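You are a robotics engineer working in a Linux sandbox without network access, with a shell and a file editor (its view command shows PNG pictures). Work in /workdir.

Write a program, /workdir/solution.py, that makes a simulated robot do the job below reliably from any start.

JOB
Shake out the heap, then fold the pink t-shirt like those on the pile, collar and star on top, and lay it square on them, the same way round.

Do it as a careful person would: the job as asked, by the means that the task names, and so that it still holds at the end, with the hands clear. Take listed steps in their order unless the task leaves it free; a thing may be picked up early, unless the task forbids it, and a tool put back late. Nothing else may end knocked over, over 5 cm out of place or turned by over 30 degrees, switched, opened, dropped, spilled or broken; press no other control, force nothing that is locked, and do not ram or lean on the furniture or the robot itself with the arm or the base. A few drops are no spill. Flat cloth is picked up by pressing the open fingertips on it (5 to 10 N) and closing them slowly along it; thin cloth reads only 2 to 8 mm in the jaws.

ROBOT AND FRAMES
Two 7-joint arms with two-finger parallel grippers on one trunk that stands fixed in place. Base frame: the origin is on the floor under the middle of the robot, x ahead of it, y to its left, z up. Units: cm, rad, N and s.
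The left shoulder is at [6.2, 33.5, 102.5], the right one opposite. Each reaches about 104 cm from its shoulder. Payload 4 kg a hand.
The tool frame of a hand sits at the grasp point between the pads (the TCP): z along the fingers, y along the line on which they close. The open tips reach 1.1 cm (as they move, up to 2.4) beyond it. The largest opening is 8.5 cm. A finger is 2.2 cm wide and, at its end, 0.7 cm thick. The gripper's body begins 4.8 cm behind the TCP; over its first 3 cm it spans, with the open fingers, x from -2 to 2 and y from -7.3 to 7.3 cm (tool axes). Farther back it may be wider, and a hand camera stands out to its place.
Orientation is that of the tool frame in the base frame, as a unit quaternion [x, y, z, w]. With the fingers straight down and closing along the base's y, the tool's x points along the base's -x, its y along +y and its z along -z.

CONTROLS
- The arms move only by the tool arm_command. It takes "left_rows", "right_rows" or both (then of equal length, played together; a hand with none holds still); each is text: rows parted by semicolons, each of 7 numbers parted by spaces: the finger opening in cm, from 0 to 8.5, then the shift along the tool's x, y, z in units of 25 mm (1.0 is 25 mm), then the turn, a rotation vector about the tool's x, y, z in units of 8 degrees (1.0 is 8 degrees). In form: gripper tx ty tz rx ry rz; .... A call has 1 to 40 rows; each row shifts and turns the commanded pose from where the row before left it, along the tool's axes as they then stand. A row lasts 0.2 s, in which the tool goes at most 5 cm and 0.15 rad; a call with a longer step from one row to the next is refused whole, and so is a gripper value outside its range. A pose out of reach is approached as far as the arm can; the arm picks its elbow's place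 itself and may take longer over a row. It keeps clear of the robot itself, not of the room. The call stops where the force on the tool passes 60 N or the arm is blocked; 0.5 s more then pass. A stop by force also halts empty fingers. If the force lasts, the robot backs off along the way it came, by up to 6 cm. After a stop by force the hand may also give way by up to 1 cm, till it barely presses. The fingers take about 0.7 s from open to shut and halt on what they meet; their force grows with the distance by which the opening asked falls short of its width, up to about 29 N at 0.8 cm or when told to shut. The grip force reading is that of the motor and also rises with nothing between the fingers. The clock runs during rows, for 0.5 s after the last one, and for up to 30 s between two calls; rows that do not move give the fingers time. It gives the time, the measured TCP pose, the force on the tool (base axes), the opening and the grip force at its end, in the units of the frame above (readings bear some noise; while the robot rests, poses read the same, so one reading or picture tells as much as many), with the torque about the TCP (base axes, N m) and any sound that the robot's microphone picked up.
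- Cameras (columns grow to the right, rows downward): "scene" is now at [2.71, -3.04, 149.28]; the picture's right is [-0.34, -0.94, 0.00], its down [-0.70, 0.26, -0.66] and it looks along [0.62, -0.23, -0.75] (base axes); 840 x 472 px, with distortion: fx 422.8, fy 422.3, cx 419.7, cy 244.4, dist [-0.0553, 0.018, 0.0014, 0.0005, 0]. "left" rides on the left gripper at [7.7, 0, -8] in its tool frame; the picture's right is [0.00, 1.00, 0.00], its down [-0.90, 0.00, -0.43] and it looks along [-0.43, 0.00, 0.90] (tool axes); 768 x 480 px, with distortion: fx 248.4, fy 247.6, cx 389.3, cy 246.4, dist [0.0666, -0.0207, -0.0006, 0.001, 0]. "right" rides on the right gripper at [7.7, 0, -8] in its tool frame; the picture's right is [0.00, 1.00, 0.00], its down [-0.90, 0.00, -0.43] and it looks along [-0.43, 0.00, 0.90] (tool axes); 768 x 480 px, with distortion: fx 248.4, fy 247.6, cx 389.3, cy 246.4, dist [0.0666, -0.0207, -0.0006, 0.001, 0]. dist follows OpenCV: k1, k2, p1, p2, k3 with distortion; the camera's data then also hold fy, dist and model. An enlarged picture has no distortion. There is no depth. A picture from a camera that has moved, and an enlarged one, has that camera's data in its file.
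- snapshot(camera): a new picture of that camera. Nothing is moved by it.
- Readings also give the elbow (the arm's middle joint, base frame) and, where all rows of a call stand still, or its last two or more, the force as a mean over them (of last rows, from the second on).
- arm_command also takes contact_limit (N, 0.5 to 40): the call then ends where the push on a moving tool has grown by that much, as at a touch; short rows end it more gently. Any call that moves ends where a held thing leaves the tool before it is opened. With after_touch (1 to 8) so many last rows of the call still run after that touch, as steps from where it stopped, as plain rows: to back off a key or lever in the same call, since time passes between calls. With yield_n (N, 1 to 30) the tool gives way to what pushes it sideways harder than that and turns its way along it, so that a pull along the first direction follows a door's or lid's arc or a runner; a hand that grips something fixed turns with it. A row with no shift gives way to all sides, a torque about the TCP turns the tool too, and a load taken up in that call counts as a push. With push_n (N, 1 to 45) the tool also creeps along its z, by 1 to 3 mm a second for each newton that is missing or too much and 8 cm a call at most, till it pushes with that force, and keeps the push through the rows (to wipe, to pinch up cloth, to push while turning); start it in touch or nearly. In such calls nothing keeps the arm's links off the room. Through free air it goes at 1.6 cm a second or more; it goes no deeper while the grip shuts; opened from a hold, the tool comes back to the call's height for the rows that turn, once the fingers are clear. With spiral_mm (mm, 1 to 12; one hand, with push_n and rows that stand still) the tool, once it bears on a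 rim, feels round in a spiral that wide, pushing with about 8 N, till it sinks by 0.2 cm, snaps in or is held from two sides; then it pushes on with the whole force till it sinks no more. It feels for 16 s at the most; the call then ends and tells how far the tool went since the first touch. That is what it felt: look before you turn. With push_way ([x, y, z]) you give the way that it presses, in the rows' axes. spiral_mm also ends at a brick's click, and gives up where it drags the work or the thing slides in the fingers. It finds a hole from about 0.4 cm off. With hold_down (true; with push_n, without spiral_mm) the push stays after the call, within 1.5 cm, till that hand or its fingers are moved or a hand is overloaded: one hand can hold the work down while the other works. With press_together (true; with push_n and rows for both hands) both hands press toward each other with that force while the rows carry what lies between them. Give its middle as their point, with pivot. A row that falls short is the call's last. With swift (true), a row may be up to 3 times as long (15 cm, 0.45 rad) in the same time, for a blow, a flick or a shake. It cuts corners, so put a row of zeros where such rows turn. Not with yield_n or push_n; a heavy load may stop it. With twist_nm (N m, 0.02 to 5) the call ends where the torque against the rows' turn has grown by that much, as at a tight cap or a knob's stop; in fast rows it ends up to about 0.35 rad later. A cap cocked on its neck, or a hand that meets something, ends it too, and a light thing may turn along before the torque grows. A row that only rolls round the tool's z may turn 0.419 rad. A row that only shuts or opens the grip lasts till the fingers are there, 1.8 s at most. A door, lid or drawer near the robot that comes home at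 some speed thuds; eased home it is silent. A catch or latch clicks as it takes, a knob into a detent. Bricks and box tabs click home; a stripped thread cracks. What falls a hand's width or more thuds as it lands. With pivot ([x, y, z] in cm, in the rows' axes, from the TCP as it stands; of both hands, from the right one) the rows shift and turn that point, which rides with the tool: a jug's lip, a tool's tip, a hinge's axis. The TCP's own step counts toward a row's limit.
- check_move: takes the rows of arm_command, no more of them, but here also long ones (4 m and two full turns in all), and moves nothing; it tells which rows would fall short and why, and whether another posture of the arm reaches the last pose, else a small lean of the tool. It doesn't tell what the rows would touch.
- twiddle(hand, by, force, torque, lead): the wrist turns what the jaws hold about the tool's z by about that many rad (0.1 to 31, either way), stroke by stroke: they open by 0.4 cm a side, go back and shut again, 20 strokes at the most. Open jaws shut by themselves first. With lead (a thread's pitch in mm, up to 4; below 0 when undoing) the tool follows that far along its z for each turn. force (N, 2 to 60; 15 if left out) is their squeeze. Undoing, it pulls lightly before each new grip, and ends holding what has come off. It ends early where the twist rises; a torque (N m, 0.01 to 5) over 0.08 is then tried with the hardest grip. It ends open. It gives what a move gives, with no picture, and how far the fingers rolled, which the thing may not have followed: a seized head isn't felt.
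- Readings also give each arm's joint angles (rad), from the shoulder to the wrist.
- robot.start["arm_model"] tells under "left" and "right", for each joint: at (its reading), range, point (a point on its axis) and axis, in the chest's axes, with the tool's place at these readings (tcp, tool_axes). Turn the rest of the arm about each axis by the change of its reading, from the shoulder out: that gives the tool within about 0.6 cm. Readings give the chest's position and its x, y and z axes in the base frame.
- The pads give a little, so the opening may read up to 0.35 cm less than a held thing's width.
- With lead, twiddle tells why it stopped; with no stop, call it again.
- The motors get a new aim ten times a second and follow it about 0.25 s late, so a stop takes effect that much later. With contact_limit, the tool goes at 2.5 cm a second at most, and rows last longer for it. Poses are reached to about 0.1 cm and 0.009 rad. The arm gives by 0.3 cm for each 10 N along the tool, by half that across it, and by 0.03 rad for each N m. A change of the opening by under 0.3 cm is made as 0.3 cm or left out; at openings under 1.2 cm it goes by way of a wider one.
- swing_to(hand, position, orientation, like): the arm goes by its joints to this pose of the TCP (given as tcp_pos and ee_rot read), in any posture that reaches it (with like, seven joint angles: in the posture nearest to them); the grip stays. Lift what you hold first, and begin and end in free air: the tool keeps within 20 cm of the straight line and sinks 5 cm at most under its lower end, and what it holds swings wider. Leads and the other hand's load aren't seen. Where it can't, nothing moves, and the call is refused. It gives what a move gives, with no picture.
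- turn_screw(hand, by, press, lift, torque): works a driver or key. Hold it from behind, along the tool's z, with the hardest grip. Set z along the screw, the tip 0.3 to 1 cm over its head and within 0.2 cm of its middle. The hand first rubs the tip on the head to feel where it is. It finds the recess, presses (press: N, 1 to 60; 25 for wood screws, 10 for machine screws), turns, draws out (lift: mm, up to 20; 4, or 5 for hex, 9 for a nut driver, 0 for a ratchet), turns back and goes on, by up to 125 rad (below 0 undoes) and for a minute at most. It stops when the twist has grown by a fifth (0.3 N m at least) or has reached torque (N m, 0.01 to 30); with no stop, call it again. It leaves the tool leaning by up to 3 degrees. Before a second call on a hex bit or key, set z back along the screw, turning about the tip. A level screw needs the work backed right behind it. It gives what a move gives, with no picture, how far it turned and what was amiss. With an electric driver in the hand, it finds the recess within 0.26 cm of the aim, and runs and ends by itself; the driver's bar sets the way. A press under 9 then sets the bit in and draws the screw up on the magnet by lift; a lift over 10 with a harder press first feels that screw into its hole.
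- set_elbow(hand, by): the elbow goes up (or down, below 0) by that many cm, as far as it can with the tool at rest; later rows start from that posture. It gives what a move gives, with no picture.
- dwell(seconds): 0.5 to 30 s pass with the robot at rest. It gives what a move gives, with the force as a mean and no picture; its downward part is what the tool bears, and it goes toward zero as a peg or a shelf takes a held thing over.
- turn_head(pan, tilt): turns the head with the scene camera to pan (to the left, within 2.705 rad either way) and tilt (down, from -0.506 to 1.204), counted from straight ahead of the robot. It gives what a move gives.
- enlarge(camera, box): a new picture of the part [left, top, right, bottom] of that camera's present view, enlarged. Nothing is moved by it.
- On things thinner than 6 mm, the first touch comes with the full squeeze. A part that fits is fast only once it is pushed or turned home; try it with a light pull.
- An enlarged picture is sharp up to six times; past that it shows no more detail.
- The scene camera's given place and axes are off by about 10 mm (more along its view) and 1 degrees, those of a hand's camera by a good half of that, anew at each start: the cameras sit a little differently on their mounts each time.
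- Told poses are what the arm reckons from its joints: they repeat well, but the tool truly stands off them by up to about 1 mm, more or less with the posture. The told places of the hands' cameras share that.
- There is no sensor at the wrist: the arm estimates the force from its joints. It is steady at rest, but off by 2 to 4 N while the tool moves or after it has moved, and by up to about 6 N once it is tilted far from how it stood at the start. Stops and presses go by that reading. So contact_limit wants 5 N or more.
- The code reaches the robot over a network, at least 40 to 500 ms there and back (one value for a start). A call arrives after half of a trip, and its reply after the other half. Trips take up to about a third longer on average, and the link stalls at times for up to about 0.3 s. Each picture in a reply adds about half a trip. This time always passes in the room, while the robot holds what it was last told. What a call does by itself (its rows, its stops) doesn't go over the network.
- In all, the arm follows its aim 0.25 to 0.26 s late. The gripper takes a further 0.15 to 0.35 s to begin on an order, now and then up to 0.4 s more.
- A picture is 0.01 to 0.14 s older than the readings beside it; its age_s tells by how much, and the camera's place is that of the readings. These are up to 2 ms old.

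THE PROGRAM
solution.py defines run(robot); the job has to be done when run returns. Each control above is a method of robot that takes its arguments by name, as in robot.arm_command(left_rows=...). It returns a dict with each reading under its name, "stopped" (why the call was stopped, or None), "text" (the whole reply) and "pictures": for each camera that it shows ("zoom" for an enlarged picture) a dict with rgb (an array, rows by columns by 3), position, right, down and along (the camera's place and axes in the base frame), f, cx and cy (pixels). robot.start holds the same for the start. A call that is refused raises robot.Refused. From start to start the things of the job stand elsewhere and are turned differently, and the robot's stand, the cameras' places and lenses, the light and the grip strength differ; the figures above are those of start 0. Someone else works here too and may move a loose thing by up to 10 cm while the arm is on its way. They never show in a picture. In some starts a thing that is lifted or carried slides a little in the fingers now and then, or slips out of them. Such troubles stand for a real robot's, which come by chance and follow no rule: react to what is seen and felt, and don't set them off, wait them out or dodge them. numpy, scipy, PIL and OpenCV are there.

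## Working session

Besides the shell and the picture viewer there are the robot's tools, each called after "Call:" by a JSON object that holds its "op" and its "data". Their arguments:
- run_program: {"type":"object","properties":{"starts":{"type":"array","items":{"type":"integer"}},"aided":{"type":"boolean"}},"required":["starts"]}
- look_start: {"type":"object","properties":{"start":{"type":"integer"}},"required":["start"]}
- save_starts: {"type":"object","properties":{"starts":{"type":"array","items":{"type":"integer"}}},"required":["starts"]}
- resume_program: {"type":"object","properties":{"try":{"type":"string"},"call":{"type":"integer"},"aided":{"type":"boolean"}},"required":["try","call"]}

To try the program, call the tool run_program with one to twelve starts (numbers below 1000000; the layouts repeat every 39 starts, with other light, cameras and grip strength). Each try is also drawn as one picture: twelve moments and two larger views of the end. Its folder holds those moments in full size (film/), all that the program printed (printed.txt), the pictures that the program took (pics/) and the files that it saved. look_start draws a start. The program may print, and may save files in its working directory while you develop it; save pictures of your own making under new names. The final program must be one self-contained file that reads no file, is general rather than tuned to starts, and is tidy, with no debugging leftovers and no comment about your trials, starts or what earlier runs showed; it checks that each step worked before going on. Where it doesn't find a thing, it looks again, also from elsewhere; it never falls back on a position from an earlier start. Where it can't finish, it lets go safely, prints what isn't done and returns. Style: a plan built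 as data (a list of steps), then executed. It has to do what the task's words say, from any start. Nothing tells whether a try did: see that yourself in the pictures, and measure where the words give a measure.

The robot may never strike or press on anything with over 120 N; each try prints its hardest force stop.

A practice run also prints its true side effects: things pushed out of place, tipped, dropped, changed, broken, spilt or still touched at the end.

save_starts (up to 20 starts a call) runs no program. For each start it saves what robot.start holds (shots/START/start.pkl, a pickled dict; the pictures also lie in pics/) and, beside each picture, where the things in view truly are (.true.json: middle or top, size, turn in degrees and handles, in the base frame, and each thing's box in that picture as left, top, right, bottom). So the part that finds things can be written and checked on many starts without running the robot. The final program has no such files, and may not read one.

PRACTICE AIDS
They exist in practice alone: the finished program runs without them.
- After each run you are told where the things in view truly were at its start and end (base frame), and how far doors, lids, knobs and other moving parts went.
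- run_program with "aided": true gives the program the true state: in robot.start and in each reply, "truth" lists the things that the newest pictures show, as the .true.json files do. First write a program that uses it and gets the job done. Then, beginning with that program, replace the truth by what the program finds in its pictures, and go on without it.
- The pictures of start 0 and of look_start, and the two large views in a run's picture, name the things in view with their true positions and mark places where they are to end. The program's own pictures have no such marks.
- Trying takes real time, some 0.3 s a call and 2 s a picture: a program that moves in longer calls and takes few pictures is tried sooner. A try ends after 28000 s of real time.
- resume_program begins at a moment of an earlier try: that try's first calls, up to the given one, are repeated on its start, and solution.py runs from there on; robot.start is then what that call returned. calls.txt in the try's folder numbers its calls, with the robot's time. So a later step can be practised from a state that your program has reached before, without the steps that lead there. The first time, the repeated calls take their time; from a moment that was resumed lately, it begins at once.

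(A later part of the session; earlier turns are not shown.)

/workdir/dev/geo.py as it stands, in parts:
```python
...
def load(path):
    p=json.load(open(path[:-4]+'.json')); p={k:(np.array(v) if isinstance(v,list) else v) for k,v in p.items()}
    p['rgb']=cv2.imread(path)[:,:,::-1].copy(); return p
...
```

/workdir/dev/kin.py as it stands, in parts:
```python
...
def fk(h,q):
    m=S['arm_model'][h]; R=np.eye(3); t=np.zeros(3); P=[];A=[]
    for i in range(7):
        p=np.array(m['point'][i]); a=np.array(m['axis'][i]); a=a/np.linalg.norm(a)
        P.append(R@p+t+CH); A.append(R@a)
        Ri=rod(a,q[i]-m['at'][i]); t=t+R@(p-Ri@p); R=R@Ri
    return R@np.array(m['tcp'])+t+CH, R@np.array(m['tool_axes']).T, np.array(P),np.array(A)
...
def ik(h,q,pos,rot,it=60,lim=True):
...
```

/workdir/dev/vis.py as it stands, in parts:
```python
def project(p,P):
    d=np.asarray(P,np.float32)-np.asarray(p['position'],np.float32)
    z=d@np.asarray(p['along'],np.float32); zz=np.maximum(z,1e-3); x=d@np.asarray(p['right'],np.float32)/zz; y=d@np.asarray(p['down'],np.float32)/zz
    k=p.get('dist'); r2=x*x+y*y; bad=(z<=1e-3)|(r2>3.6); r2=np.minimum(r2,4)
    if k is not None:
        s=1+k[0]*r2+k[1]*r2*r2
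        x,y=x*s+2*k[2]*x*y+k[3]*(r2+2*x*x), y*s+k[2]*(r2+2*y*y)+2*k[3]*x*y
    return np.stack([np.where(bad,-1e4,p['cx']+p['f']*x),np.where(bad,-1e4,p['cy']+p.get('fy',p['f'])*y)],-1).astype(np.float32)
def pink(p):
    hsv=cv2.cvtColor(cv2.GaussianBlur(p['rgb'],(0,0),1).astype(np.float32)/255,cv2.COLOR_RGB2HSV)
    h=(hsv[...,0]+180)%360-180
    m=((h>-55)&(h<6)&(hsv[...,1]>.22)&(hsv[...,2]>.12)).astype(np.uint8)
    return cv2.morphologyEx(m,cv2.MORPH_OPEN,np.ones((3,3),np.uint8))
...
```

View /workdir/view/a.png

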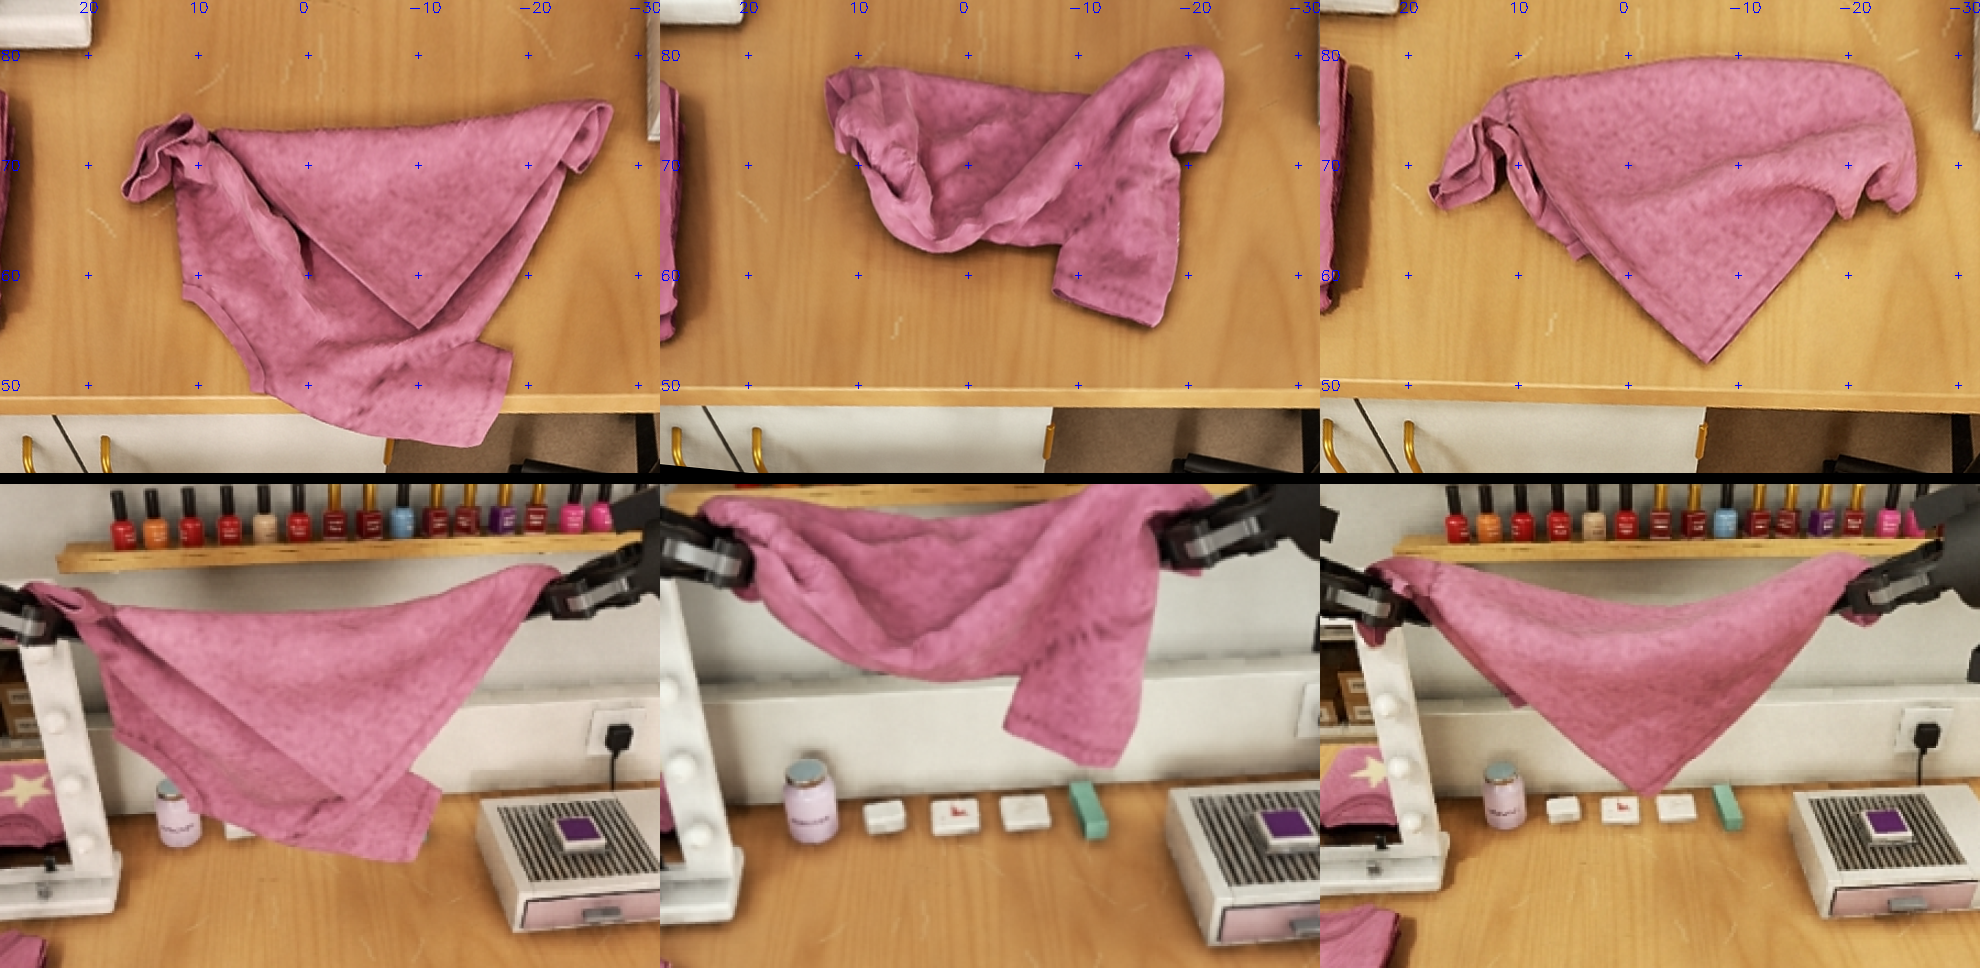

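```bash
cd /workdir
cat > dev/lib2.py <<'E'
import numpy as np, cv2, time, os
from scipy.spatial.transform import Rotation as Rot
from scipy import ndimage
HANDS = ("left", "right"); SIDE={'left':1,'right':-1}; OTHER={'left':'right','right':'left'}
TABLE=77.0
def unit(v): return np.asarray(v,float)/max(np.linalg.norm(v),1e-9)
def way(deg): return np.array([np.cos(np.radians(deg)),np.sin(np.radians(deg))])
def bearing(v): return float(np.degrees(np.arctan2(v[1],v[0])))
def wrap(a): return (a+180)%360-180
def hand_rot(psi,lean=0.0,tilt=0.0):
    """fingers lean towards azimuth psi, camera on that side; tilt swings the fingers to the left of psi"""
    return Rot.from_euler("z",psi,degrees=True)*Rot.from_euler("x",tilt,degrees=True)*Rot.from_euler("y",-lean,degrees=True)*Rot.from_quat([1,0,0,0])
def tip_len(w): return 2.4-5.7+np.sqrt(5.7**2-(w/2-.55)**2)
def at(xy,z,psi,lean,w):
    """waypoint with the lowest edge of the finger tips at xy, z"""
    R=hand_rot(psi,lean); l=np.radians(lean)
    off=R.apply([-1.1*np.clip(lean/10,-1,1),0,tip_len(w)])
    off[2]=-(tip_len(w)*np.cos(l)+1.1*abs(np.sin(l)))
    return (np.r_[xy,z]-off,R,w)
def reach(h,wp): return np.linalg.norm(wp[0]-wp[1].apply([0,0,30.95])-[6.2,33.5*SIDE[h],102.5])
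def lean_for(h,xy,z,psi,lean0=0):
    for l in sorted(range(-40,81,5),key=lambda l:abs(l-lean0)):
        if reach(h,at(xy,z,psi,l,0))<71: return l
    return None

class Arms:
    def __init__(self, robot):
        self.robot = robot
        self.last = robot.start
        self.grip = {h: 8.5 if robot.start[h + "_finger_gap"] > 8 else (0.0 if robot.start[h + "_finger_gap"] < 1.5 else robot.start[h + "_finger_gap"]) for h in HANDS}
        self.truth=None; self.n=0
    def pos(self, h): return np.array(self.last[h + "_tcp_pos"], float)
    def rot(self, h): return Rot.from_quat(self.last[h + "_ee_rot"])
    def now(self): return self.last['time_s']
    def call(self, name, **kw):
        t=time.time(); self.n+=1
        r = getattr(self.robot, name)(**kw)
        if "left_tcp_pos" in r: self.last = r
        for q in r.get('truth') or []:
            if q['name']=='pink t-shirt' and r.get('pictures'): self.truth=q; log('  T',self.n,kw.get('camera'),q['own_corners'],q['neck'],q['lies_open'],q['top_z'])
        if name not in('snapshot','enlarge'):
            log(f"#{self.n} t={r.get('time_s')} real={time.time()-t:.0f} {r.get('stopped') or ''}",*(f"{h[0]}:{r.get(h+'_tcp_pos')} g{r.get(h+'_finger_gap')} F{r.get(h+'_contact_force')}" for h in HANDS if h+"_rows" in kw))
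        return r
    def move(self, step=10.0, turn=0.3, hold=0, **kw):
        paths = {h: kw.pop(h) for h in HANDS if h in kw}
        paths = {h: ([p] if isinstance(p, tuple) else p) for h, p in paths.items()}
        cur = {h: (self.pos(h), self.rot(h), self.grip[h]) for h in paths}
        rows = {h: [] for h in paths}
        for i in range(max(map(len, paths.values()))):
            goal, n = {}, 1
            for h, path in paths.items():
                w = (tuple(path[i]) + (None,) * 3)[:3] if i < len(path) else (None,) * 3
                goal[h] = tuple(c if v is None else v for v, c in zip(w, cur[h]))
                n = max(n, int(np.ceil(np.linalg.norm(np.asarray(goal[h][0]) - cur[h][0]) / step - 1e-6)),
                        int(np.ceil((cur[h][1].inv() * goal[h][1]).magnitude() / turn - 1e-6)))
            for h in paths:
                (p, r, g), (p1, r1, g1) = cur[h], goal[h]
                dp, dr = (np.asarray(p1, float) - p) / n, (r.inv() * r1).as_rotvec() / n
                for k in range(n):
                    rk = r * Rot.from_rotvec(dr * k)
                    rows[h].append([g + (g1 - g) * (k + 1) / n, *(rk.inv().apply(dp) / 2.5), *(np.degrees(dr) / 8)])
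                cur[h] = (np.asarray(p1, float), r1, g1)
        for h in paths:
            rows[h] += [[cur[h][2], 0, 0, 0, 0, 0, 0]] * hold
            self.grip[h] = cur[h][2]
        if step>4.95 or turn>.148: kw['swift']=True
        total = len(next(iter(rows.values())))
        for a in range(0, total, 40):
            r = self.call("arm_command", **{h + "_rows": ";".join(" ".join(f"{v:.4f}" for v in row) for row in rows[h][a:a + 40]) for h in paths}, **kw)
            if r["stopped"]: break
        for h in paths:
            e=np.linalg.norm(self.pos(h)-cur[h][0])
            if e>.8 and 'contact_limit' not in kw: log('   SHORT',h,round(e,1),np.round(cur[h][0],1),r[h+'_joint angles'],r['text'][:300].split('time_s')[0])
        return r
    def look(self, cam): return self.call("snapshot", camera=cam)["pictures"][cam]
_f=open('log.txt','w') if 'runs' in os.getcwd() else None
def log(*a):
    print(*a,file=_f,flush=True)
S=.25; X1,Y1,NX,NY=100.,60.,240,480
GRID=np.stack(np.meshgrid(X1-S*np.arange(NX),Y1-S*np.arange(NY),indexing='ij'),-1)
def rectify(p,im,z):
    uv=project(p,np.dstack([GRID,np.full((NX,NY),z)])); return cv2.remap(im,uv[...,0],uv[...,1],cv2.INTER_LINEAR)
def cell(xy): return (int(np.clip(round((X1-xy[0])/S),0,NX-1)),int(np.clip(round((Y1-xy[1])/S),0,NY-1)))
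E
cat > dev/e3.py <<'E'
def run(robot):
    A=Arms(robot)
    try: n=int(os.getcwd().split('start')[-1])
    except ValueError: n=0
    W=[4,3,4,5][n%4]; PUSH=n%3==0; EDGE=n%2==0; DEEP=[.1,.1,-.05][n%3]
    log('variant W',W,'push',PUSH,'edge',EDGE,'deep',DEEP)
    park=lambda h: (np.array([52,-6+34*SIDE[h],112.]),hand_rot(-20*SIDE[h],20),None)
    def overhead(h,y=-8): return (np.array([57,y,117.]),hand_rot(-15*SIDE[h],25),8.5)
    def silhouette(p,z=TABLE+.5):
        m=rectify(p,pink(p),z); m=ndimage.binary_fill_holes(m)
        m&=~pile_mask&(GRID[...,0]<94)&~((GRID[...,0]>73)&(GRID[...,1]<-29.5))
        lab,k=ndimage.label(m)
        return lab==1+np.argmax(np.bincount(lab.ravel())[1:]) if k else m
    def inward(m,xy,r=5):
        P=GRID[m]; d=np.linalg.norm(P-xy,axis=1); return unit(P[d<r+d.min()].mean(0)-xy)
    def aim(h,xy,psi,lean0=0,flip=True):
        """reachable azimuth and lean near the wanted ones"""
        rad=bearing(np.asarray(xy)-[6,33.5*SIDE[h]])
        if flip and abs(wrap(psi-rad))>90: psi,lean0=psi+180,-lean0
        d=wrap(psi-rad)
        for f in (1,.8,.6,.4,.2,0):
            l=lean_for(h,xy,TABLE,rad+d*f,lean0)
            if l is not None and abs(l)<=max(35,abs(lean0)): break
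        return rad+d*f,(50 if l is None else l)
    def pinch(G,z=TABLE,w=W):
        """G: hand -> (xy, psi, lean, shift)"""
        log('pinch',{h:(np.round(g[0],1).tolist(),round(g[1]),g[2]) for h,g in G.items()})
        G={h:(tuple(g)+(np.zeros(2),))[:4] for h,g in G.items()}
        A.move(**{h:[at(xy,z+9,ps,l,w),at(xy,z+3,ps,l,w),at(xy,z+1.2,ps,l,w),at(xy,z+.5,ps,l,w),at(xy,z+(.2 if PUSH else -DEEP),ps,l,w)] for h,(xy,ps,l,sh) in G.items()},step=11,turn=.35)
        ks=np.linspace(0,1,7)[1:]
        done=False
        if PUSH and z==TABLE:
            try:
                A.move(**{h:[(None,),(None,)]+[(A.pos(h)+np.r_[sh*k,0],None,w*(1-k)) for k in ks] for h,(xy,ps,l,sh) in G.items()},step=4.9,turn=.14,push_n=7,hold=2); done=True
            except robot.Refused as e: log('refused',e)
        if not done:
            A.move(**{h:[at(xy+sh*k,z-DEEP+.04*k,ps,l,w*(1-k)) for k in ks]+[at(xy+sh,z-DEEP+.04+.03*k,ps,l,0) for k in (1,2,3,4)] for h,(xy,ps,l,sh) in G.items()},step=4.9,turn=.14)
        for h in G: A.look(h)
    def up(h,dz,w=None): return (A.pos(h)+[0,0,dz],None,w)
    def opening(h,w=4.5):
        p=A.pos(h); return [(p+[0,0,.03*k],None,w) for k in (1,2,3,4)]+[(p+[0,0,1.5],),(p+[0,0,9],)]
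    def survey(pre=None):
        pre=pre or {}
        A.move(left=pre.get('left',[])+[overhead('left',-4)],right=pre.get('right',[])+[park('right')],step=12,turn=.35)
        return silhouette(A.look('left'))
    def strip(h,pre):
        s=SIDE[h]; o=OTHER[h]; yt=4 if h=='right' else -24; ps=-35*s
        hi=lambda y,z: at([64,y],z,ps,55,0)
        y0=-10
        A.move(**{h:[up(h,3),up(h,12),hi(y0,128),hi(y0,116),hi(y0,128),hi(y0,116),hi(y0,128),hi(yt,128)],o:(pre or [])+[(np.array([50,-10-40*s,112.]),hand_rot(20*s,20),None)]},step=13,turn=.4,hold=2)
        A.look('scene')
        if A.truth and A.truth['top_z']<100: return None
        end=np.array([62,yt+s*42.]); ze=TABLE+9
        A.move(**{h:[at([63,yt+s*22],107,ps,35,0),at(end,ze,ps,15,0)],o:[(None,),(np.array([55,yt-8*s,110.]),hand_rot(20*s,25),8.5)]},step=6)
        m=silhouette(A.look(o)); A.look('scene')
        m&=(GRID[...,1]-end[1])*s<-8
        P=GRID[m]
        if not len(P): return None
        d=np.linalg.norm(P-end,axis=1); tip=P[np.argmax(d)]; v=inward(m,tip)
        log('strip tip',tip,'length',d.max().round(1))
        xy=tip+2.2*v
        pinch({o:(xy,*aim(o,xy,bearing(v),10))})
        return np.linalg.norm(xy-end)
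    def spread(span,limit,hang,forward=False,yc=-8):
        """both hands hold: lift, stretch, shake, lay"""
        def both(x,z,sp,lean,w=0): return {h:at([x,yc+SIDE[h]*sp/2],TABLE+z,-15*SIDE[h],lean,w) for h in HANDS}
        def play(seq,**k): return A.move(**{h:[s[h] for s in seq] for h in HANDS},**k)
        H=hang+3
        play([{h:up(h,3) for h in HANDS},{h:up(h,12) for h in HANDS},both(64,H+2,span-2,45),both(64,H+2,span,45)],step=10)
        A.look('scene')
        play([both(64,H+2,limit,45)],step=1,turn=.14,contact_limit=5)
        span=A.pos('left')[1]-A.pos('right')[1]-.9; log('span',span)
        span-=1.0
        play([both(64,H-6,span-1,45),both(64,H+5,span-1,45),both(64,H-6,span-1,45),both(64,H+2,span,45)],step=13,turn=.4,hold=2)
        A.look('scene')
        if A.truth and A.truth['top_z']<95: return {h:opening(h) for h in HANDS}
        if forward:
            play([both(43,H+2,span,30),both(43,16,span,15),both(55,9,span,10),both(80,3,span,25),both(87,1,span,35),both(87.5,.4,span,35)],step=6)
        else:
            x0=min(91,54+hang+5)
            play([both(x0,H,span,65),both(x0,H-1,span,65),both(x0,H-2,span,65),both(x0-3,H-4,span,65),both((x0+53)/2,H/2-2,span,45),both(55,2,span,25),both(53.5,.4,span,25)],step=6)
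        A.look('scene')
        return {h:opening(h) for h in HANDS}
    # calibration pictures and wrist roll
    A.call('turn_head',pan=-0.1,tilt=0.72)
    A.move(left=(np.array([52,14,112.]),hand_rot(-90,0)),right=(np.array([52,-32,112.]),hand_rot(-90,0)),step=12,turn=.4)
    A.look('left');A.look('right')
    A.move(left=(np.array([56,24,108.]),hand_rot(0,15)),right=(np.array([56,-12,112.]),hand_rot(10,25)),step=12,turn=.4)
    pl=A.look('left');pr=A.look('right');A.look('scene')
    m=ndimage.binary_fill_holes(rectify(pl,pink(pl),81.2))&(GRID[...,1]>10)&(GRID[...,0]<83)
    lab,k=ndimage.label(m); m=lab==1+np.argmax(np.bincount(lab.ravel())[1:])
    pile=(GRID[m].min(0)+GRID[m].max(0))/2; log('pile',pile)
    pile_mask=(abs(GRID[...,0]-pile[0])<15)&(GRID[...,1]>pile[1]-11)
    m=silhouette(pr,81)
    c=GRID[m].mean(0)
    A.move(left=park('left'),right=at(c,92,20,0,4))
    pinch({'right':(c,20,0)},z=79.8,w=4)
    holder='right'; pre=None; flat=False; fresh=2
    while A.now()<150:
        if holder:
            for k in range(fresh):
                span=strip(holder,pre); pre=None
                if span is None: pre={holder:opening(holder)}; break
                if k<fresh-1: pre=opening(holder); A.move(**{holder:pre[:5]}); pre=[up(holder,10)]; holder=OTHER[holder]
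            else: pre=spread(span,span+9,28,yc=-11)
            holder=None
        m=survey(pre); pre=None; t=A.truth; A.look('scene')
        C=np.array(t['own_corners'])[:,:2]; N=np.array(t['neck'])[:2]; Z=np.array(t['own_corners'])[:,2]
        depth=ndimage.distance_transform_edt(m)*S
        free=[depth[cell(q)]<2.2 and q[0]>50.5 for q in C]; dist=lambda i,j: np.linalg.norm(C[i]-C[j])
        axis=unit(C[:2].mean(0)-N)
        log('STATE open',t['lies_open'],'area',m.sum()*S*S,'free',free,'hem',dist(0,1).round(1),'sleeves',dist(2,3).round(1),'len',np.linalg.norm(C[:2].mean(0)-N).round(1))
        if t['lies_open']>.86 and axis[0]>.9 and N[0]>50.5: flat=True; break
        far=axis[0]>.8 and t['lies_open']>.86
        pair=None
        if dist(0,1)>15 and free[0] and free[1]: pair=(0,1)
        elif dist(2,3)>22 and free[2] and free[3]: pair=(2,3)
        elif dist(0,1)>15 and (free[0] or Z[0]>77.5) and (free[1] or Z[1]>77.5): pair=(0,1)
        if pair:
            G={}
            for h,i in zip(HANDS,sorted(pair,key=lambda i:-C[i][1])):
                v=inward(m,C[i]) if free[i] else unit(unit(C[1-i]-C[i])+unit(N-C[i]))
                xy=C[i]+2.3*v
                other=C[sum(pair)-i]
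                G[h]=(xy,*aim(h,xy,bearing(other-C[i])+90))
            log('PAIR',pair)
            pinch(G)
            sp=np.linalg.norm(G['left'][0]-G['right'][0])
            pre=spread(min(sp,20),30,37,forward=True) if pair==(0,1) else spread(min(max(sp,30),34),44,33)
        else:
            P=GRID[m&(GRID[...,0]>51)]; tip=P[np.argmax(np.linalg.norm(P-P.mean(0),axis=1))]; v=inward(m,tip); xy=tip+2.2*v
            holder='left' if xy[1]>-6 else 'right'; fresh=1
            log('RESET',tip)
            if holder=='right': A.move(left=park('left'))
            pinch({holder:(xy,*aim(holder,xy,bearing(v)))})
    if not flat: print('not flat'); return
    A.look('right'); A.call('enlarge',camera='scene',box=[250,200,590,440])
    a=axis; b=np.array([-a[1],a[0]]); O=N; L=np.linalg.norm(C[:2].mean(0)-N); HW=9.0
    def edge(m,p,d):
        while m[cell(p)]: p=p+d*.1
        return p
    lat=lambda p:(p-O)@b
    pre={}
    for h in ('right','left'):
        s=SIDE[h]; Sv=max(C[2:],key=lambda q:s*lat(q)); d=unit(.88*s*b+.47*a)
        g=edge(m,Sv+4.5*unit(.88*a-.47*s*b)-4*d,d)-1.8*d
        r=s*lat(g)-HW; ps=bearing(-s*b)
        log('SLEEVE',h,g.round(1),r)
        o=OTHER[h]
        A.move(**{o:pre.get(o,[])+[park(o)]},step=12,turn=.35) if h=='left' else A.move(left=park('left'),right=at(g,TABLE+12,ps,20,W),step=12,turn=.35)
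        pinch({h:(g,ps,20)})
        path=[at(g-s*b*r*(1-np.cos(q)),TABLE+.8+.62*r*np.sin(q)**1.3+.6*q/np.pi,ps,20-50*q/np.pi,0) for q in np.linspace(0,np.pi*.999,10)[1:]]
        A.move(**{h:path},step=4.9,turn=.14); A.look('scene')
        p=A.pos(h); pre={h:[(p+[0,0,.03*k],None,3) for k in(1,2,3,4)]+[(p+np.r_[-s*b*3,2],),(p+np.r_[-s*b*3,10],)]}
    m=survey(pre); A.look('scene')
    C=np.array(A.truth['own_corners'])[:,:2]
    pre={}
    for h in ('right','left'):
        s=SIDE[h]; Hv=max(C[:2],key=lambda q:s*lat(q)); g=Hv-a*2.5-s*b*1.0
        r=s*lat(Hv)-HW+.5; o=OTHER[h]
        A.move(**{o:pre.get(o,[])+[park(o)]},step=12,turn=.35)
        ps,l=aim(h,g,bearing(a)); log('FLAP',h,g.round(1),r)
        sh=-s*b*W/2
        pinch({h:(g,ps,l,sh)}); g=g+sh; run_=2*r-1-W/2
        A.move(**{h:[at(g-s*b*run_*(1-np.cos(q))/2,TABLE+.8+.55*r*np.sin(q),ps,l,0) for q in np.linspace(0,np.pi,7)[1:]]},step=4.9,turn=.14); A.look('scene')
        pre={h:opening(h,2.5)}
    m=survey(pre); A.look('scene'); A.call('enlarge',camera='scene',box=[250,200,590,440])
    G={}
    for h in HANDS:
        s=SIDE[h]; e=edge(m,O+s*b*7+a*8,-a)
        if EDGE: G[h]=(e+a*(W/2-.7),bearing(s*b),-20,a*W/2*.7)
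        else: G[h]=(e+a*2.2,bearing(a)-50*s,20)
    A.move(left=park('left')); pinch(G)
    def both(along,z):
        return {h:at(np.array([along,O[1]+7*SIDE[h]]),TABLE+z,G[h][1],G[h][2],0) for h in HANDS}
    def play(seq,**k): return A.move(**{h:[s[h] for s in seq] for h in HANDS},**k)
    xf=57; R=22.5-3.3
    x0=xf-R
    seq=[both(O[0]+1,2),both(x0,2)]+[both(xf-R*np.cos(q),2+.72*R*np.sin(q)**1.3) for q in np.linspace(0,np.pi*.999,11)[1:]]
    seq=[{h:at(q[h][0][:2]*0+np.array([x,O[1]+7*SIDE[h]]),TABLE+z,-50*SIDE[h],30,0) for h in HANDS} if False else q for q,x,z in [(q,0,0) for q in seq]]
    play(seq[:7],step=4.9,turn=.14); A.look('scene')
    play(seq[7:],step=4.9,turn=.14); A.look('scene')
    m=survey({h:opening(h,3) for h in HANDS}); A.look('scene'); A.call('enlarge',camera='scene',box=[250,200,590,440]); A.look('right')
    # side scoop and carry
    P=GRID[m]; top=P[:,0].max(); xg=top-9.5; row=P[abs(P[:,0]-xg)<.6][:,1]; yl,yr=row.max(),row.min(); yc=(yl+yr)/2
    log('BUNDLE',P.min(0),P.max(0),yl,yr)
    def side(h,x,y,z,w,tilt=48):
        s=SIDE[h]; R=hand_rot(0,0,-s*tilt)
        low=R.apply([0,0,tip_len(w)])+np.array([0,s*np.cos(np.radians(tilt)),-np.sin(np.radians(tilt))])*(w/2+.7)
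        return (np.array([x,y,z])-low,R,w)
    E={'left':yl,'right':yr}
    A.move(left=park('left'))
    A.move(**{h:[side(h,xg,E[h]+SIDE[h]*2,TABLE+9,4.5),side(h,xg,E[h]+SIDE[h]*2,TABLE+1.5,4.5),side(h,xg,E[h]+SIDE[h]*2,TABLE+.1,4.5)] for h in HANDS})
    A.move(**{h:[side(h,xg,E[h]+SIDE[h]*(2-k),TABLE+.05,4.5) for k in (1,2,3,4)]+[side(h,xg,E[h]-SIDE[h]*2,TABLE+.05+.02*k,max(0,4.5-k)) for k in range(1,10)] for h in HANDS},step=4.9,turn=.14)
    A.look('scene');A.look('left');A.look('right')
    A.move(**{h:side(h,xg,E[h]-SIDE[h]*1.5,TABLE+18,0) for h in HANDS},step=4.9,turn=.14)
    A.look('scene');A.look('left');A.look('right')
    d=pile[1]-yc; xt=pile[0]+11.4-9.5
    A.move(**{h:[side(h,x,E[h]-SIDE[h]*1.5+d,z,0) for x,z in((xt-13,TABLE+19),(xt-13,TABLE+17),(xt-2,TABLE+7),(xt,TABLE+4.6))] for h in HANDS},step=4.9,turn=.14)
    A.look('scene')
    A.move(**{h:[side(h,xt,E[h]-SIDE[h]*1.5+d,TABLE+4.6+.02*k,3) for k in range(4)]+[side(h,xt,E[h]+SIDE[h]*3+d,TABLE+4.7,3),side(h,xt,E[h]+SIDE[h]*6+d,TABLE+14,3)] for h in HANDS},step=3,turn=.14)
    A.move(left=overhead('left',pile[1]),right=park('right')); A.look('left'); A.look('scene')
    print('end')
E
sed -i '/if False else q/d' dev/e3.py
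(cat dev/lib2.py; sed -n '1,/^def inside/p' dev/vis.py | head -n -1; cat dev/e3.py) > solution.py
cat > dev/fake.py <<'E'
"""Kinematic stand-in (with IK) to catch coding and reach errors without the simulator."""
import pickle, json, copy, numpy as np, cv2
from scipy.spatial.transform import Rotation as Rot
import kin
def segd(a,b,c,d):
    t=np.linspace(0,1,12)[:,None]; return np.linalg.norm((a+(b-a)*t)[:,None]-(c+(d-c)*t)[None],axis=2).min()
class Fake:
    class Refused(Exception): pass
    def __init__(s,n=0,truth=None):
        s.start=pickle.load(open(f'/workdir/shots/{n}/start.pkl','rb')); s.start['truth']=json.load(open(f'/workdir/shots/{n}/pics/000_scene.true.json'))['things']
        s.r=copy.deepcopy(s.start); s.t=0; s.q={h:np.array(s.start[h+'_joint angles']) for h in('left','right')}; s.truth=truth
    def out(s):
        s.r['time_s']=round(s.t,1)
        if s.truth: s.r['truth']=[s.truth(s)]
        return dict(s.r)
    def caps(s,h):
        p,R,P,_=kin.fk(h,s.q[h]); z=R[:,2]; x=R[:,0]; y=R[:,1]
        return [(P[1],P[3],5.5),(P[3],P[5],5),(P[5],p-z*12,4.7),(p-z*7-y*4.5,p-z*7+y*4.5,2.5),(p-z*10,p-z*10+x*8,2.8),(p-z*5,p+z*1.5,1.5)]
    def arm_command(s,swift=False,**k):
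        H=[h for h in('left','right') if h+'_rows' in k]
        rows={h:[list(map(float,x.split())) for x in k[h+'_rows'].split(';')] for h in H}
        cmd={h:(np.array(s.r[h+'_tcp_pos']),Rot.from_quat(s.r[h+'_ee_rot'])) for h in H}
        n=len(rows[H[0]]); assert n<=40 and all(len(r)==n for r in rows.values()); worst=0; gap=99; q7={}
        for i in range(n):
            for h in H:
                r=rows[h][i]; p,R=cmd[h]; f=3 if swift else 1
                assert 0<=r[0]<=8.5 and np.linalg.norm(r[1:4])*2.5<=5*f+1e-3 and np.radians(np.linalg.norm(r[4:])*8)<=.15*f+1e-4,r
                p=p+R.apply(np.array(r[1:4])*2.5); R=R*Rot.from_rotvec(np.radians(np.array(r[4:])*8)); cmd[h]=(p,R)
                s.q[h],e=kin.ik(h,s.q[h],p,R,12)
                if e>worst: worst=e; wh=(h,i,p.round(),s.q[h].round(2))
                s.r[h+'_tcp_pos']=list(p.round(2).tolist()); s.r[h+'_ee_rot']=list(R.as_quat()); s.r[h+'_finger_gap']=max(r[0],.3); s.r[h+'_joint angles']=s.q[h].round(3).tolist()
            gap=min(gap,min(segd(a,b,c,d)-r1-r2 for a,b,r1 in s.caps('left') for c,d,r2 in s.caps('right')))
        if worst>.3: print('   !!! IK',round(worst,1),wh)
        if gap<3: print('   !!! arms gap',round(gap,1))
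        s.t+=.6+.2*n; return s.out()
    def __getattr__(s,n): return lambda **k: s.out()
E
cat > dev/t3.py <<'E'
import sys; sys.path[:0]=['dev','.']
from fake import *
import solution as s
poly=np.array([(0,0),(-1,5.5),(1,12),(7,21),(15,17),(13,14),(37,14),(37,-14),(13,-14),(15,-17),(7,-21),(1,-12),(-1,-5.5)])+[52.,-8]
def rect(p,im,z):
    m=np.zeros((s.NX,s.NY),np.uint8)
    P=poly if z<80 else (np.array([(55,16),(78,16),(78,35),(55,35)]) if z>81.1 else np.array([(52,-36),(70,-36),(70,-18),(52,-18)]))
    if z<80 and F.t>175: P=np.array([(57,-17),(80,-17),(80,1),(57,1)])
    cv2.fillPoly(m,[np.array([s.cell(q)[::-1] for q in P])],1); return m
s.rectify=rect
k=[0]
def truth(f):
    o=.9 if f.t>100 else .5
    C=[[89,6,77.2],[89,-22,77.2],[59,13,77.2],[59,-29,77.2]]
    if f.t<70: C[0]=[70,-8,77.2]
    return dict(name='pink t-shirt',own_corners=C,neck=[52,-8,77],lies_open=o,top_z=130)
F=Fake(2,truth); s.run(F)
E
python3 dev/t3.py | grep -v '^  T' | sed 's/F\[[^]]*\]//g; s/real=0//' | cut -c1-150
```

```text
variant W 4 push True edge True deep 0.1
#1 t=0  
#2 t=1.4   l:[52.0, 14.0, 112.0] g8.5  r:[52.0, -32.0, 112.0] g8.5 
#5 t=3.0   l:[56.0, 24.0, 108.0] g8.5  r:[56.0, -12.0, 112.0] g8.5 
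pile [66.5 25.5]
#9 t=4.2   l:[52.0, 28.0, 112.0] g8.5  r:[61.0, -27.0, 94.21] g4.0 
pinch {'right': ([61.0, -27.0], 20, 0)}
#10 t=5.8   r:[61.0, -27.0, 82.21] g4.0 
#11 t=8.4   r:[61.0, -27.0, 82.23] g0.3 
#13 t=11.8   l:[50.0, 30.0, 112.0] g8.5  r:[62.93, 3.25, 130.26] g0.3 
#15 t=14.4   l:[55.0, 12.0, 110.0] g8.5  r:[62.37, -37.74, 88.58] g0.3 
strip tip [89.  6.] length 51.6
pinch {'left': ([87.4, 4.4], 6, 35)}
#18 t=16.6   l:[87.08, 4.4, 79.64] g4.0 
#19 t=19.2   l:[87.08, 4.4, 79.64] g0.3 
#21 t=20.8   r:[62.37, -37.74, 90.08] g4.5 
#22 t=24.4   l:[62.92, -23.25, 130.26] g0.3  r:[50.0, -50.0, 112.0] g4.5 
#24 t=27.0   l:[62.37, 17.74, 88.58] g0.3  r:[55.0, -32.0, 110.0] g8.5 
strip tip [ 89. -22.] length 48.3
pinch {'right': ([87.4, -20.4], -34, 35)}
#27 t=29.2   r:[87.14, -20.24, 79.64] g4.0 
#28 t=31.8   r:[87.14, -20.24, 79.64] g0.3 
#30 t=33.8   l:[63.13, 12.28, 112.46] g0.3  r:[63.13, -34.28, 112.46] g0.3 
#32 t=35.4   l:[63.13, 16.78, 112.46] g0.3  r:[63.13, -38.78, 112.46] g0.3 
span 54.660000000000004
#33 t=37.2   l:[63.13, 16.06, 112.46] g0.3  r:[63.13, -38.06, 112.46] g0.3 
#35 t=41.0   l:[53.49, 15.83, 80.02] g0.3  r:[53.49, -37.83, 80.02] g0.3 
#37 t=43.4   l:[57.0, -4.0, 117.0] g8.5  r:[52.0, -40.0, 112.0] g4.5 
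STATE open 0.5 area 1159.0625 free [np.False_, np.True_, np.True_, np.True_] hem 23.6 sleeves 42.0 len 28.4
PAIR (2, 3)
pinch {'left': ([59.6, 10.8], 0, 0), 'right': ([59.6, -26.8], 0, 0)}
#40 t=45.4   l:[59.61, 10.78, 79.41] g4.0  r:[59.58, -26.77, 79.41] g4.0 
#41 t=48.0   l:[59.61, 10.78, 79.41] g0.3  r:[59.58, -26.77, 79.41] g0.3 
#44 t=49.8   l:[63.13, 9.23, 117.46] g0.3  r:[63.13, -25.23, 117.46] g0.3 
#46 t=51.6   l:[63.13, 14.23, 117.46] g0.3  r:[63.13, -30.23, 117.46] g0.3 
span 43.56
#47 t=53.4   l:[63.13, 13.51, 117.46] g0.3  r:[63.13, -29.51, 117.46] g0.3 
#49 t=57.4   l:[53.49, 13.28, 80.02] g0.3  r:[53.49, -29.28, 80.02] g0.3 
#51 t=59.8   l:[57.0, -4.0, 117.0] g8.5  r:[52.0, -40.0, 112.0] g4.5 
STATE open 0.5 area 1159.0625 free [np.False_, np.True_, np.True_, np.True_] hem 23.6 sleeves 42.0 len 28.4
PAIR (2, 3)
pinch {'left': ([59.6, 10.8], 0, 0), 'right': ([59.6, -26.8], 0, 0)}
#54 t=61.8   l:[59.61, 10.78, 79.41] g4.0  r:[59.58, -26.77, 79.41] g4.0 
#55 t=64.4   l:[59.61, 10.78, 79.41] g0.3  r:[59.58, -26.77, 79.41] g0.3 
#58 t=66.2   l:[63.13, 9.23, 117.46] g0.3  r:[63.13, -25.23, 117.46] g0.3 
#60 t=68.0   l:[63.13, 14.23, 117.46] g0.3  r:[63.13, -30.23, 117.46] g0.3 
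span 43.56
#61 t=69.8   l:[63.13, 13.51, 117.46] g0.3  r:[63.13, -29.51, 117.46] g0.3 
#63 t=73.8   l:[53.49, 13.28, 80.02] g0.3  r:[53.49, -29.28, 80.02] g0.3 
#65 t=76.2   l:[57.0, -4.0, 117.0] g8.5  r:[52.0, -40.0, 112.0] g4.5 
STATE open 0.5 area 1159.0625 free [np.True_, np.True_, np.True_, np.True_] hem 28.0 sleeves 42.0 len 37.0
PAIR (0, 1)
pinch {'left': ([87.4, 4.4], 0, 35), 'right': ([87.4, -20.4], 0, 25)}
#68 t=78.6   l:[87.01, 4.37, 79.64] g4.0  r:[87.44, -20.37, 79.67] g4.0 
#69 t=81.2   l:[87.01, 4.37, 79.64] g0.3  r:[87.44, -20.37, 79.67] g0.3 
#72 t=83.2   l:[63.13, 2.23, 121.46] g0.3  r:[63.13, -18.23, 121.46] g0.3 
#74 t=85.0   l:[63.13, 7.23, 121.46] g0.3  r:[63.13, -23.23, 121.46] g0.3 
span 29.560000000000002
#75 t=86.8   l:[63.13, 6.51, 121.46] g0.3  r:[63.13, -22.51, 121.46] g0.3 
#77 t=91.4   l:[87.06, 6.4, 79.98] g0.3  r:[87.05, -22.4, 79.97] g0.3 
#79 t=94.0   l:[57.0, -4.0, 117.0] g8.5  r:[52.0, -40.0, 112.0] g4.5 
STATE open 0.5 area 1159.0625 free [np.True_, np.True_, np.True_, np.True_] hem 28.0 sleeves 42.0 len 37.0
PAIR (0, 1)
pinch {'left': ([87.4, 4.4], 0, 35), 'right': ([87.4, -20.4], 0, 25)}
#82 t=96.4   l:[87.01, 4.37, 79.64] g4.0  r:[87.44, -20.37, 79.67] g4.0 
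#83 t=99.0   l:[87.01, 4.37, 79.64] g0.3  r:[87.44, -20.37, 79.67] g0.3 
#86 t=101.0   l:[63.13, 2.23, 121.46] g0.3  r:[63.13, -18.23, 121.46] g0.3 
#88 t=102.8   l:[63.13, 7.23, 121.46] g0.3  r:[63.13, -23.23, 121.46] g0.3 
span 29.560000000000002
#89 t=104.6   l:[63.13, 6.51, 121.46] g0.3  r:[63.13, -22.51, 121.46] g0.3 
#91 t=109.2   l:[87.06, 6.4, 79.98] g0.3  r:[87.06, -22.4, 79.98] g0.3 
#93 t=111.8   l:[57.0, -4.0, 117.0] g8.5  r:[52.0, -40.0, 112.0] g4.5 
STATE open 0.9 area 1159.0625 free [np.True_, np.True_, np.True_, np.True_] hem 28.0 sleeves 42.0 len 37.0
SLEEVE right [ 62.3 -25.6] 8.556899183411023
   !!! IK 1.5 ('left', 3, array([ 52.,  28., 112.]), array([-0.93,  0.36, -1.35,  1.53, -2.77, -1.18,  3.02]))
#98 t=113.2   l:[52.0, 28.0, 112.0] g8.5  r:[62.26, -25.28, 91.46] g4.0 
pinch {'right': ([62.3, -25.6], 90, 20)}
#99 t=114.8   r:[62.26, -25.28, 79.66] g4.0 
#100 t=117.4   r:[62.26, -25.28, 79.66] g0.3 
#102 t=119.8   r:[62.26, -8.21, 81.01] g0.3 
SLEEVE left [62.3  9.6] 8.556899183410955
#104 t=122.6   r:[52.0, -40.0, 112.0] g3.0 
pinch {'left': ([62.3, 9.6], -90, 20)}
   !!! IK 19.6 ('left', 7, array([62.,  9., 80.]), array([-0.25,  1.7 , -1.96,  1.31, -1.52, -1.61,  3.02]))
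#105 t=124.8   l:[62.26, 9.28, 79.66] g4.0 
   !!! IK 19.6 ('left', 0, array([62.,  9., 80.]), array([-0.25,  1.7 , -1.96,  1.31, -1.53, -1.61,  3.02]))
#106 t=127.4   l:[62.26, 9.28, 79.66] g0.3 
   !!! IK 43.0 ('left', 8, array([62., -8., 81.]), array([ 1.07,  1.48, -1.57,  0.06, -1.23, -1.81,  3.02]))
#108 t=129.8   l:[62.26, -7.79, 81.01] g0.3 
   !!! IK 57.7 ('left', 5, array([ 62., -11.,  91.]), array([ 1.22,  1.21, -1.79,  0.06, -1.05, -1.83,  3.02]))
   !!! arms gap -0.8
#110 t=132.6   l:[57.0, -4.0, 117.0] g8.5  r:[52.0, -40.0, 112.0] g3.0 
   !!! IK 0.3 ('left', 0, array([ 55.,   7., 115.]), array([-0.01,  1.03, -2.11,  1.21, -1.57, -2.01,  2.16]))
#113 t=133.8   l:[52.0, 28.0, 112.0] g8.5 
FLAP right [ 86.5 -21. ] 5.5
pinch {'right': ([86.5, -21.0], 0, 25)}
#114 t=136.2   r:[86.56, -21.0, 79.67] g4.0 
#115 t=138.8   r:[86.56, -19.0, 79.67] g0.3 
#117 t=140.6   r:[86.49, -11.0, 80.42] g0.3 
#119 t=143.4   r:[52.0, -40.0, 112.0] g2.5 
FLAP left [86.5  5. ] 5.5
pinch {'left': ([86.5, 5.0], 0, 30)}
#120 t=145.8   l:[86.35, 5.0, 79.67] g4.0 
#121 t=148.4   l:[86.35, 3.0, 79.67] g0.3 
   !!! IK 27.5 ('left', 4, array([86., -4., 82.]), array([ 0.53,  1.51, -1.77,  0.06, -1.07, -1.2 ,  2.51]))
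#123 t=150.2   l:[86.27, -5.0, 80.41] g0.3 
   !!! IK 32.9 ('left', 5, array([86., -5., 89.]), array([ 0.64,  1.37, -1.94,  0.06, -0.93, -1.24,  2.63]))
#125 t=152.8   l:[57.0, -4.0, 117.0] g8.5  r:[52.0, -40.0, 112.0] g2.5 
   !!! IK 0.5 ('left', 0, array([ 56.,   4., 116.]), array([ 0.07,  1.03, -2.09,  1.14, -1.52, -2.01,  2.17]))
#129 t=154.2   l:[52.0, 28.0, 112.0] g8.5 
pinch {'left': ([52.6, -1.0], 90, -20), 'right': ([52.6, -15.0], -90, -20)}
#130 t=156.8   l:[52.6, -1.28, 79.66] g4.0  r:[52.6, -14.72, 79.66] g4.0 
#131 t=159.4   l:[54.0, -1.28, 79.66] g0.3  r:[54.0, -14.72, 79.66] g0.3 
#134 t=162.6   l:[56.97, -1.22, 95.43] g0.3  r:[56.97, -14.78, 95.43] g0.3 
   !!! IK 20.4 ('left', 7, array([76., -1., 82.]), array([ 0.38,  1.47, -1.73,  0.06, -1.74, -1.55,  1.28]))
#136 t=164.8   l:[76.2, -1.22, 81.61] g0.3  r:[76.2, -14.78, 81.61] g0.3 
   !!! IK 30.2 ('left', 5, array([76., -1., 91.]), array([ 0.53,  1.3 , -1.85,  0.06, -1.55, -1.65,  1.44]))
   !!! arms gap 1.1
#138 t=167.8   l:[57.0, -4.0, 117.0] g8.5  r:[52.0, -40.0, 112.0] g3.0 
BUNDLE [ 51. -29.] [89. 13.] 6.0 -22.0
#143 t=169.2   l:[52.0, 28.0, 112.0] g8.5 
   !!! IK 24.6 ('right', 4, array([ 80., -24.,  90.]), array([-0.29,  1.57,  0.77,  0.06, -1.67,  1.77, -0.19]))
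#144 t=171.2   l:[79.5, 7.62, 80.72] g4.5  r:[79.5, -23.62, 80.72] g4.5 
   !!! IK 17.0 ('right', 0, array([ 80., -23.,  81.]), array([-0.25,  1.62,  1.05,  0.06, -1.89,  1.65, -0.01]))
#145 t=174.4   l:[79.5, 5.3, 79.34] g0.3  r:[79.5, -21.3, 79.34] g0.3 
   !!! IK 32.2 ('right', 3, array([ 79., -22.,  97.]), array([-0.35,  1.31,  1.75,  0.06, -2.67,  1.64, -0.16]))
#149 t=175.8   l:[79.5, 5.8, 97.11] g0.3  r:[79.5, -21.8, 97.11] g0.3 
   !!! IK 5.3 ('right', 2, array([ 71., -11.,  97.]), array([ 0.38,  1.33,  1.66,  0.86, -2.29,  2.01,  0.18]))
#153 t=179.4   l:[68.4, 39.29, 83.71] g0.3  r:[68.4, 11.7, 83.71] g0.3 
   !!! IK 6.7 ('left', 9, array([68., 46., 94.]), array([-0.55,  1.49, -2.5 ,  0.23, -1.55, -2.01,  3.02]))
#155 t=182.0   l:[68.4, 45.75, 94.19] g3.0  r:[68.4, 5.25, 94.19] g3.0 
   !!! IK 0.6 ('left', 0, array([66., 42., 98.]), array([-0.63,  1.55, -2.49,  0.74, -1.62, -2.01,  2.89]))
#156 t=183.8   l:[57.0, 25.5, 117.0] g8.5  r:[52.0, -40.0, 112.0] g3.0 
end
```

```bash
cd /workdir; python3 - <<'E'
s=open('dev/fake.py').read()
s=s.replace("                if e>worst:","                if s.q[h][5]<.4: q7[h]=(i,p.round(),s.q[h].round(2))\n                if e>worst:")
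s=s.replace("        if gap<3:","        if q7: print('   !!! wrist',q7)\n        if gap<3:")
open('dev/fake.py','w').write(s)
s=open('dev/e3.py').read()
s=s.replace("def both(x,z,sp,lean,w=0): return {h:at([x,yc+SIDE[h]*sp/2],TABLE+z,-15*SIDE[h],lean,w) for h in HANDS}",
"""def both(x,z,sp,lean,w=0):
            xy={h:[x,yc+SIDE[h]*sp/2] for h in HANDS}
            lean=max(lean_for(h,xy[h],TABLE+z,-15*SIDE[h],lean) for h in HANDS)
            return {h:at(xy[h],TABLE+z,-15*SIDE[h],lean,w) for h in HANDS}""")
s=s.replace(",45)",",25)").replace("span,65)","span,25)").replace("both(43,H+2,span,30),both(43,16,span,15),both(55,9,span,10),both(80,3,span,25),both(87,1,span,35),both(87.5,.4,span,35)","both(43,H+2,span,10),both(43,16,span,0),both(55,9,span,0),both(80,3,span,10),both(87,1,span,20),both(87.5,.4,span,20)")
s=s.replace("both(55,2,span,25),both(53.5,.4,span,25)","both(55,2,span,15),both(53.5,.4,span,15)")
s=s.replace("ps,55,0)","ps,45,0)").replace("107,ps,35,0","107,ps,25,0").replace("ze,ps,15,0","ze,ps,10,0")
open('dev/e3.py','w').write(s)
s=open('dev/t3.py').read()
s=s.replace("F.t>175","F.t>165")
open('dev/t3.py','w').write(s)
E
(cat dev/lib2.py; sed -n '1,/^def inside/p' dev/vis.py | head -n -1; cat dev/e3.py) > solution.py
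python3 dev/t3.py | grep -v '^  T' | sed 's/F\[[^]]*\]//g; s/real=0//' | cut -c1-190 | grep -A1 '!!!\|^end\|Error'
```

```text
   !!! IK 74.2 ('left', 14, array([ 63., -23., 130.]), array([ 0.52,  1.1 ,  0.82,  0.06, -0.97,  2.01, -0.96]))
#22 t=24.4   l:[63.26, -23.48, 130.46] g0.3  r:[50.0, -50.0, 112.0] g4.5 
   !!! IK 14.6 ('left', 0, array([ 63., -19., 126.]), array([ 0.73,  0.9 ,  0.99,  0.06, -0.92,  1.62, -0.21]))
#24 t=27.0   l:[62.55, 17.62, 88.53] g0.3  r:[55.0, -32.0, 110.0] g8.5 
--
   !!! wrist {'right': (15, array([ 54., -37.,  80.]), array([-0.16,  0.62,  0.  ,  1.98, -0.34,  0.32,  0.74]))}
#35 t=41.0   l:[53.93, 15.48, 79.98] g0.3  r:[53.93, -37.48, 79.98] g0.3 
   !!! wrist {'right': (4, array([ 54., -37.,  81.]), array([-0.15,  0.59,  0.02,  1.97, -0.34,  0.37,  0.73]))}
#37 t=43.4   l:[57.0, -4.0, 117.0] g8.5  r:[52.0, -40.0, 112.0] g4.5 
--
   !!! wrist {'right': (16, array([ 54., -29.,  80.]), array([ 0.06,  0.61,  0.02,  1.99, -0.24,  0.29,  0.44]))}
#49 t=57.4   l:[53.93, 12.93, 79.98] g0.3  r:[53.93, -28.93, 79.98] g0.3 
   !!! wrist {'right': (4, array([ 54., -29.,  81.]), array([ 0.07,  0.58,  0.04,  1.98, -0.24,  0.33,  0.43]))}
#51 t=59.8   l:[57.0, -4.0, 117.0] g8.5  r:[52.0, -40.0, 112.0] g4.5 
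--
   !!! wrist {'right': (16, array([ 54., -29.,  80.]), array([ 0.06,  0.61,  0.02,  1.99, -0.25,  0.29,  0.45]))}
#63 t=73.8   l:[53.93, 12.93, 79.98] g0.3  r:[53.93, -28.93, 79.98] g0.3 
   !!! wrist {'right': (4, array([ 54., -29.,  81.]), array([ 0.07,  0.58,  0.04,  1.98, -0.24,  0.33,  0.44]))}
#65 t=76.2   l:[57.0, -4.0, 117.0] g8.5  r:[52.0, -40.0, 112.0] g4.5 
--
   !!! IK 58.9 ('left', 8, array([62., -8., 81.]), array([ 0.44,  1.72,  1.08,  0.06, -0.85,  2.01,  0.24]))
#108 t=129.4   l:[62.26, -7.79, 81.01] g0.3 
   !!! IK 136.7 ('left', 5, array([ 62., -11.,  91.]), array([-0.17,  1.77,  1.26,  0.06, -1.47,  2.01, -1.12]))
#110 t=132.2   l:[57.0, -4.0, 117.0] g8.5  r:[52.0, -40.0, 112.0] g3.0 
--
   !!! IK 26.3 ('left', 5, array([86., -5., 80.]), array([ 0.52,  1.48,  1.74,  0.06, -1.43,  1.21, -0.65]))
#123 t=149.8   l:[86.27, -5.0, 80.41] g0.3 
   !!! IK 26.8 ('left', 4, array([86., -5., 82.]), array([ 0.51,  1.46,  1.86,  0.06, -1.56,  1.22, -0.65]))
#125 t=152.4   l:[57.0, -4.0, 117.0] g8.5  r:[52.0, -40.0, 112.0] g2.5 
--
   !!! IK 15.5 ('left', 7, array([76., -1., 82.]), array([ 0.26,  1.44,  1.62,  0.06, -1.96,  1.54, -2.02]))
#136 t=164.4   l:[76.2, -1.22, 81.61] g0.3  r:[76.2, -14.78, 81.61] g0.3 
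   !!! IK 29.6 ('left', 5, array([76., -1., 91.]), array([ 0.16,  1.28,  1.8 ,  0.06, -2.18,  1.57, -2.14]))
#138 t=167.4   l:[57.0, -4.0, 117.0] g8.5  r:[52.0, -40.0, 112.0] g3.0 
--
   !!! IK 0.4 ('left', 0, array([ 56.,   4., 116.]), array([ 1.15,  1.08,  2.29,  1.19, -1.52,  2.01,  0.49]))
#143 t=168.8   l:[52.0, 28.0, 112.0] g8.5 
--
   !!! IK 0.6 ('left', 2, array([65., 13., 97.]), array([ 0.47,  1.11,  1.33,  1.23, -1.75,  2.01,  0.54]))
#153 t=178.6   l:[68.4, 34.29, 83.71] g0.3  r:[68.4, 16.7, 83.71] g0.3 
   !!! IK 1.1 ('left', 9, array([68., 41., 94.]), array([-0.26,  1.21,  0.85,  0.59, -1.47,  2.01,  0.54]))
#155 t=181.2   l:[68.4, 40.75, 94.19] g3.0  r:[68.4, 10.25, 94.19] g3.0 
--
end
```

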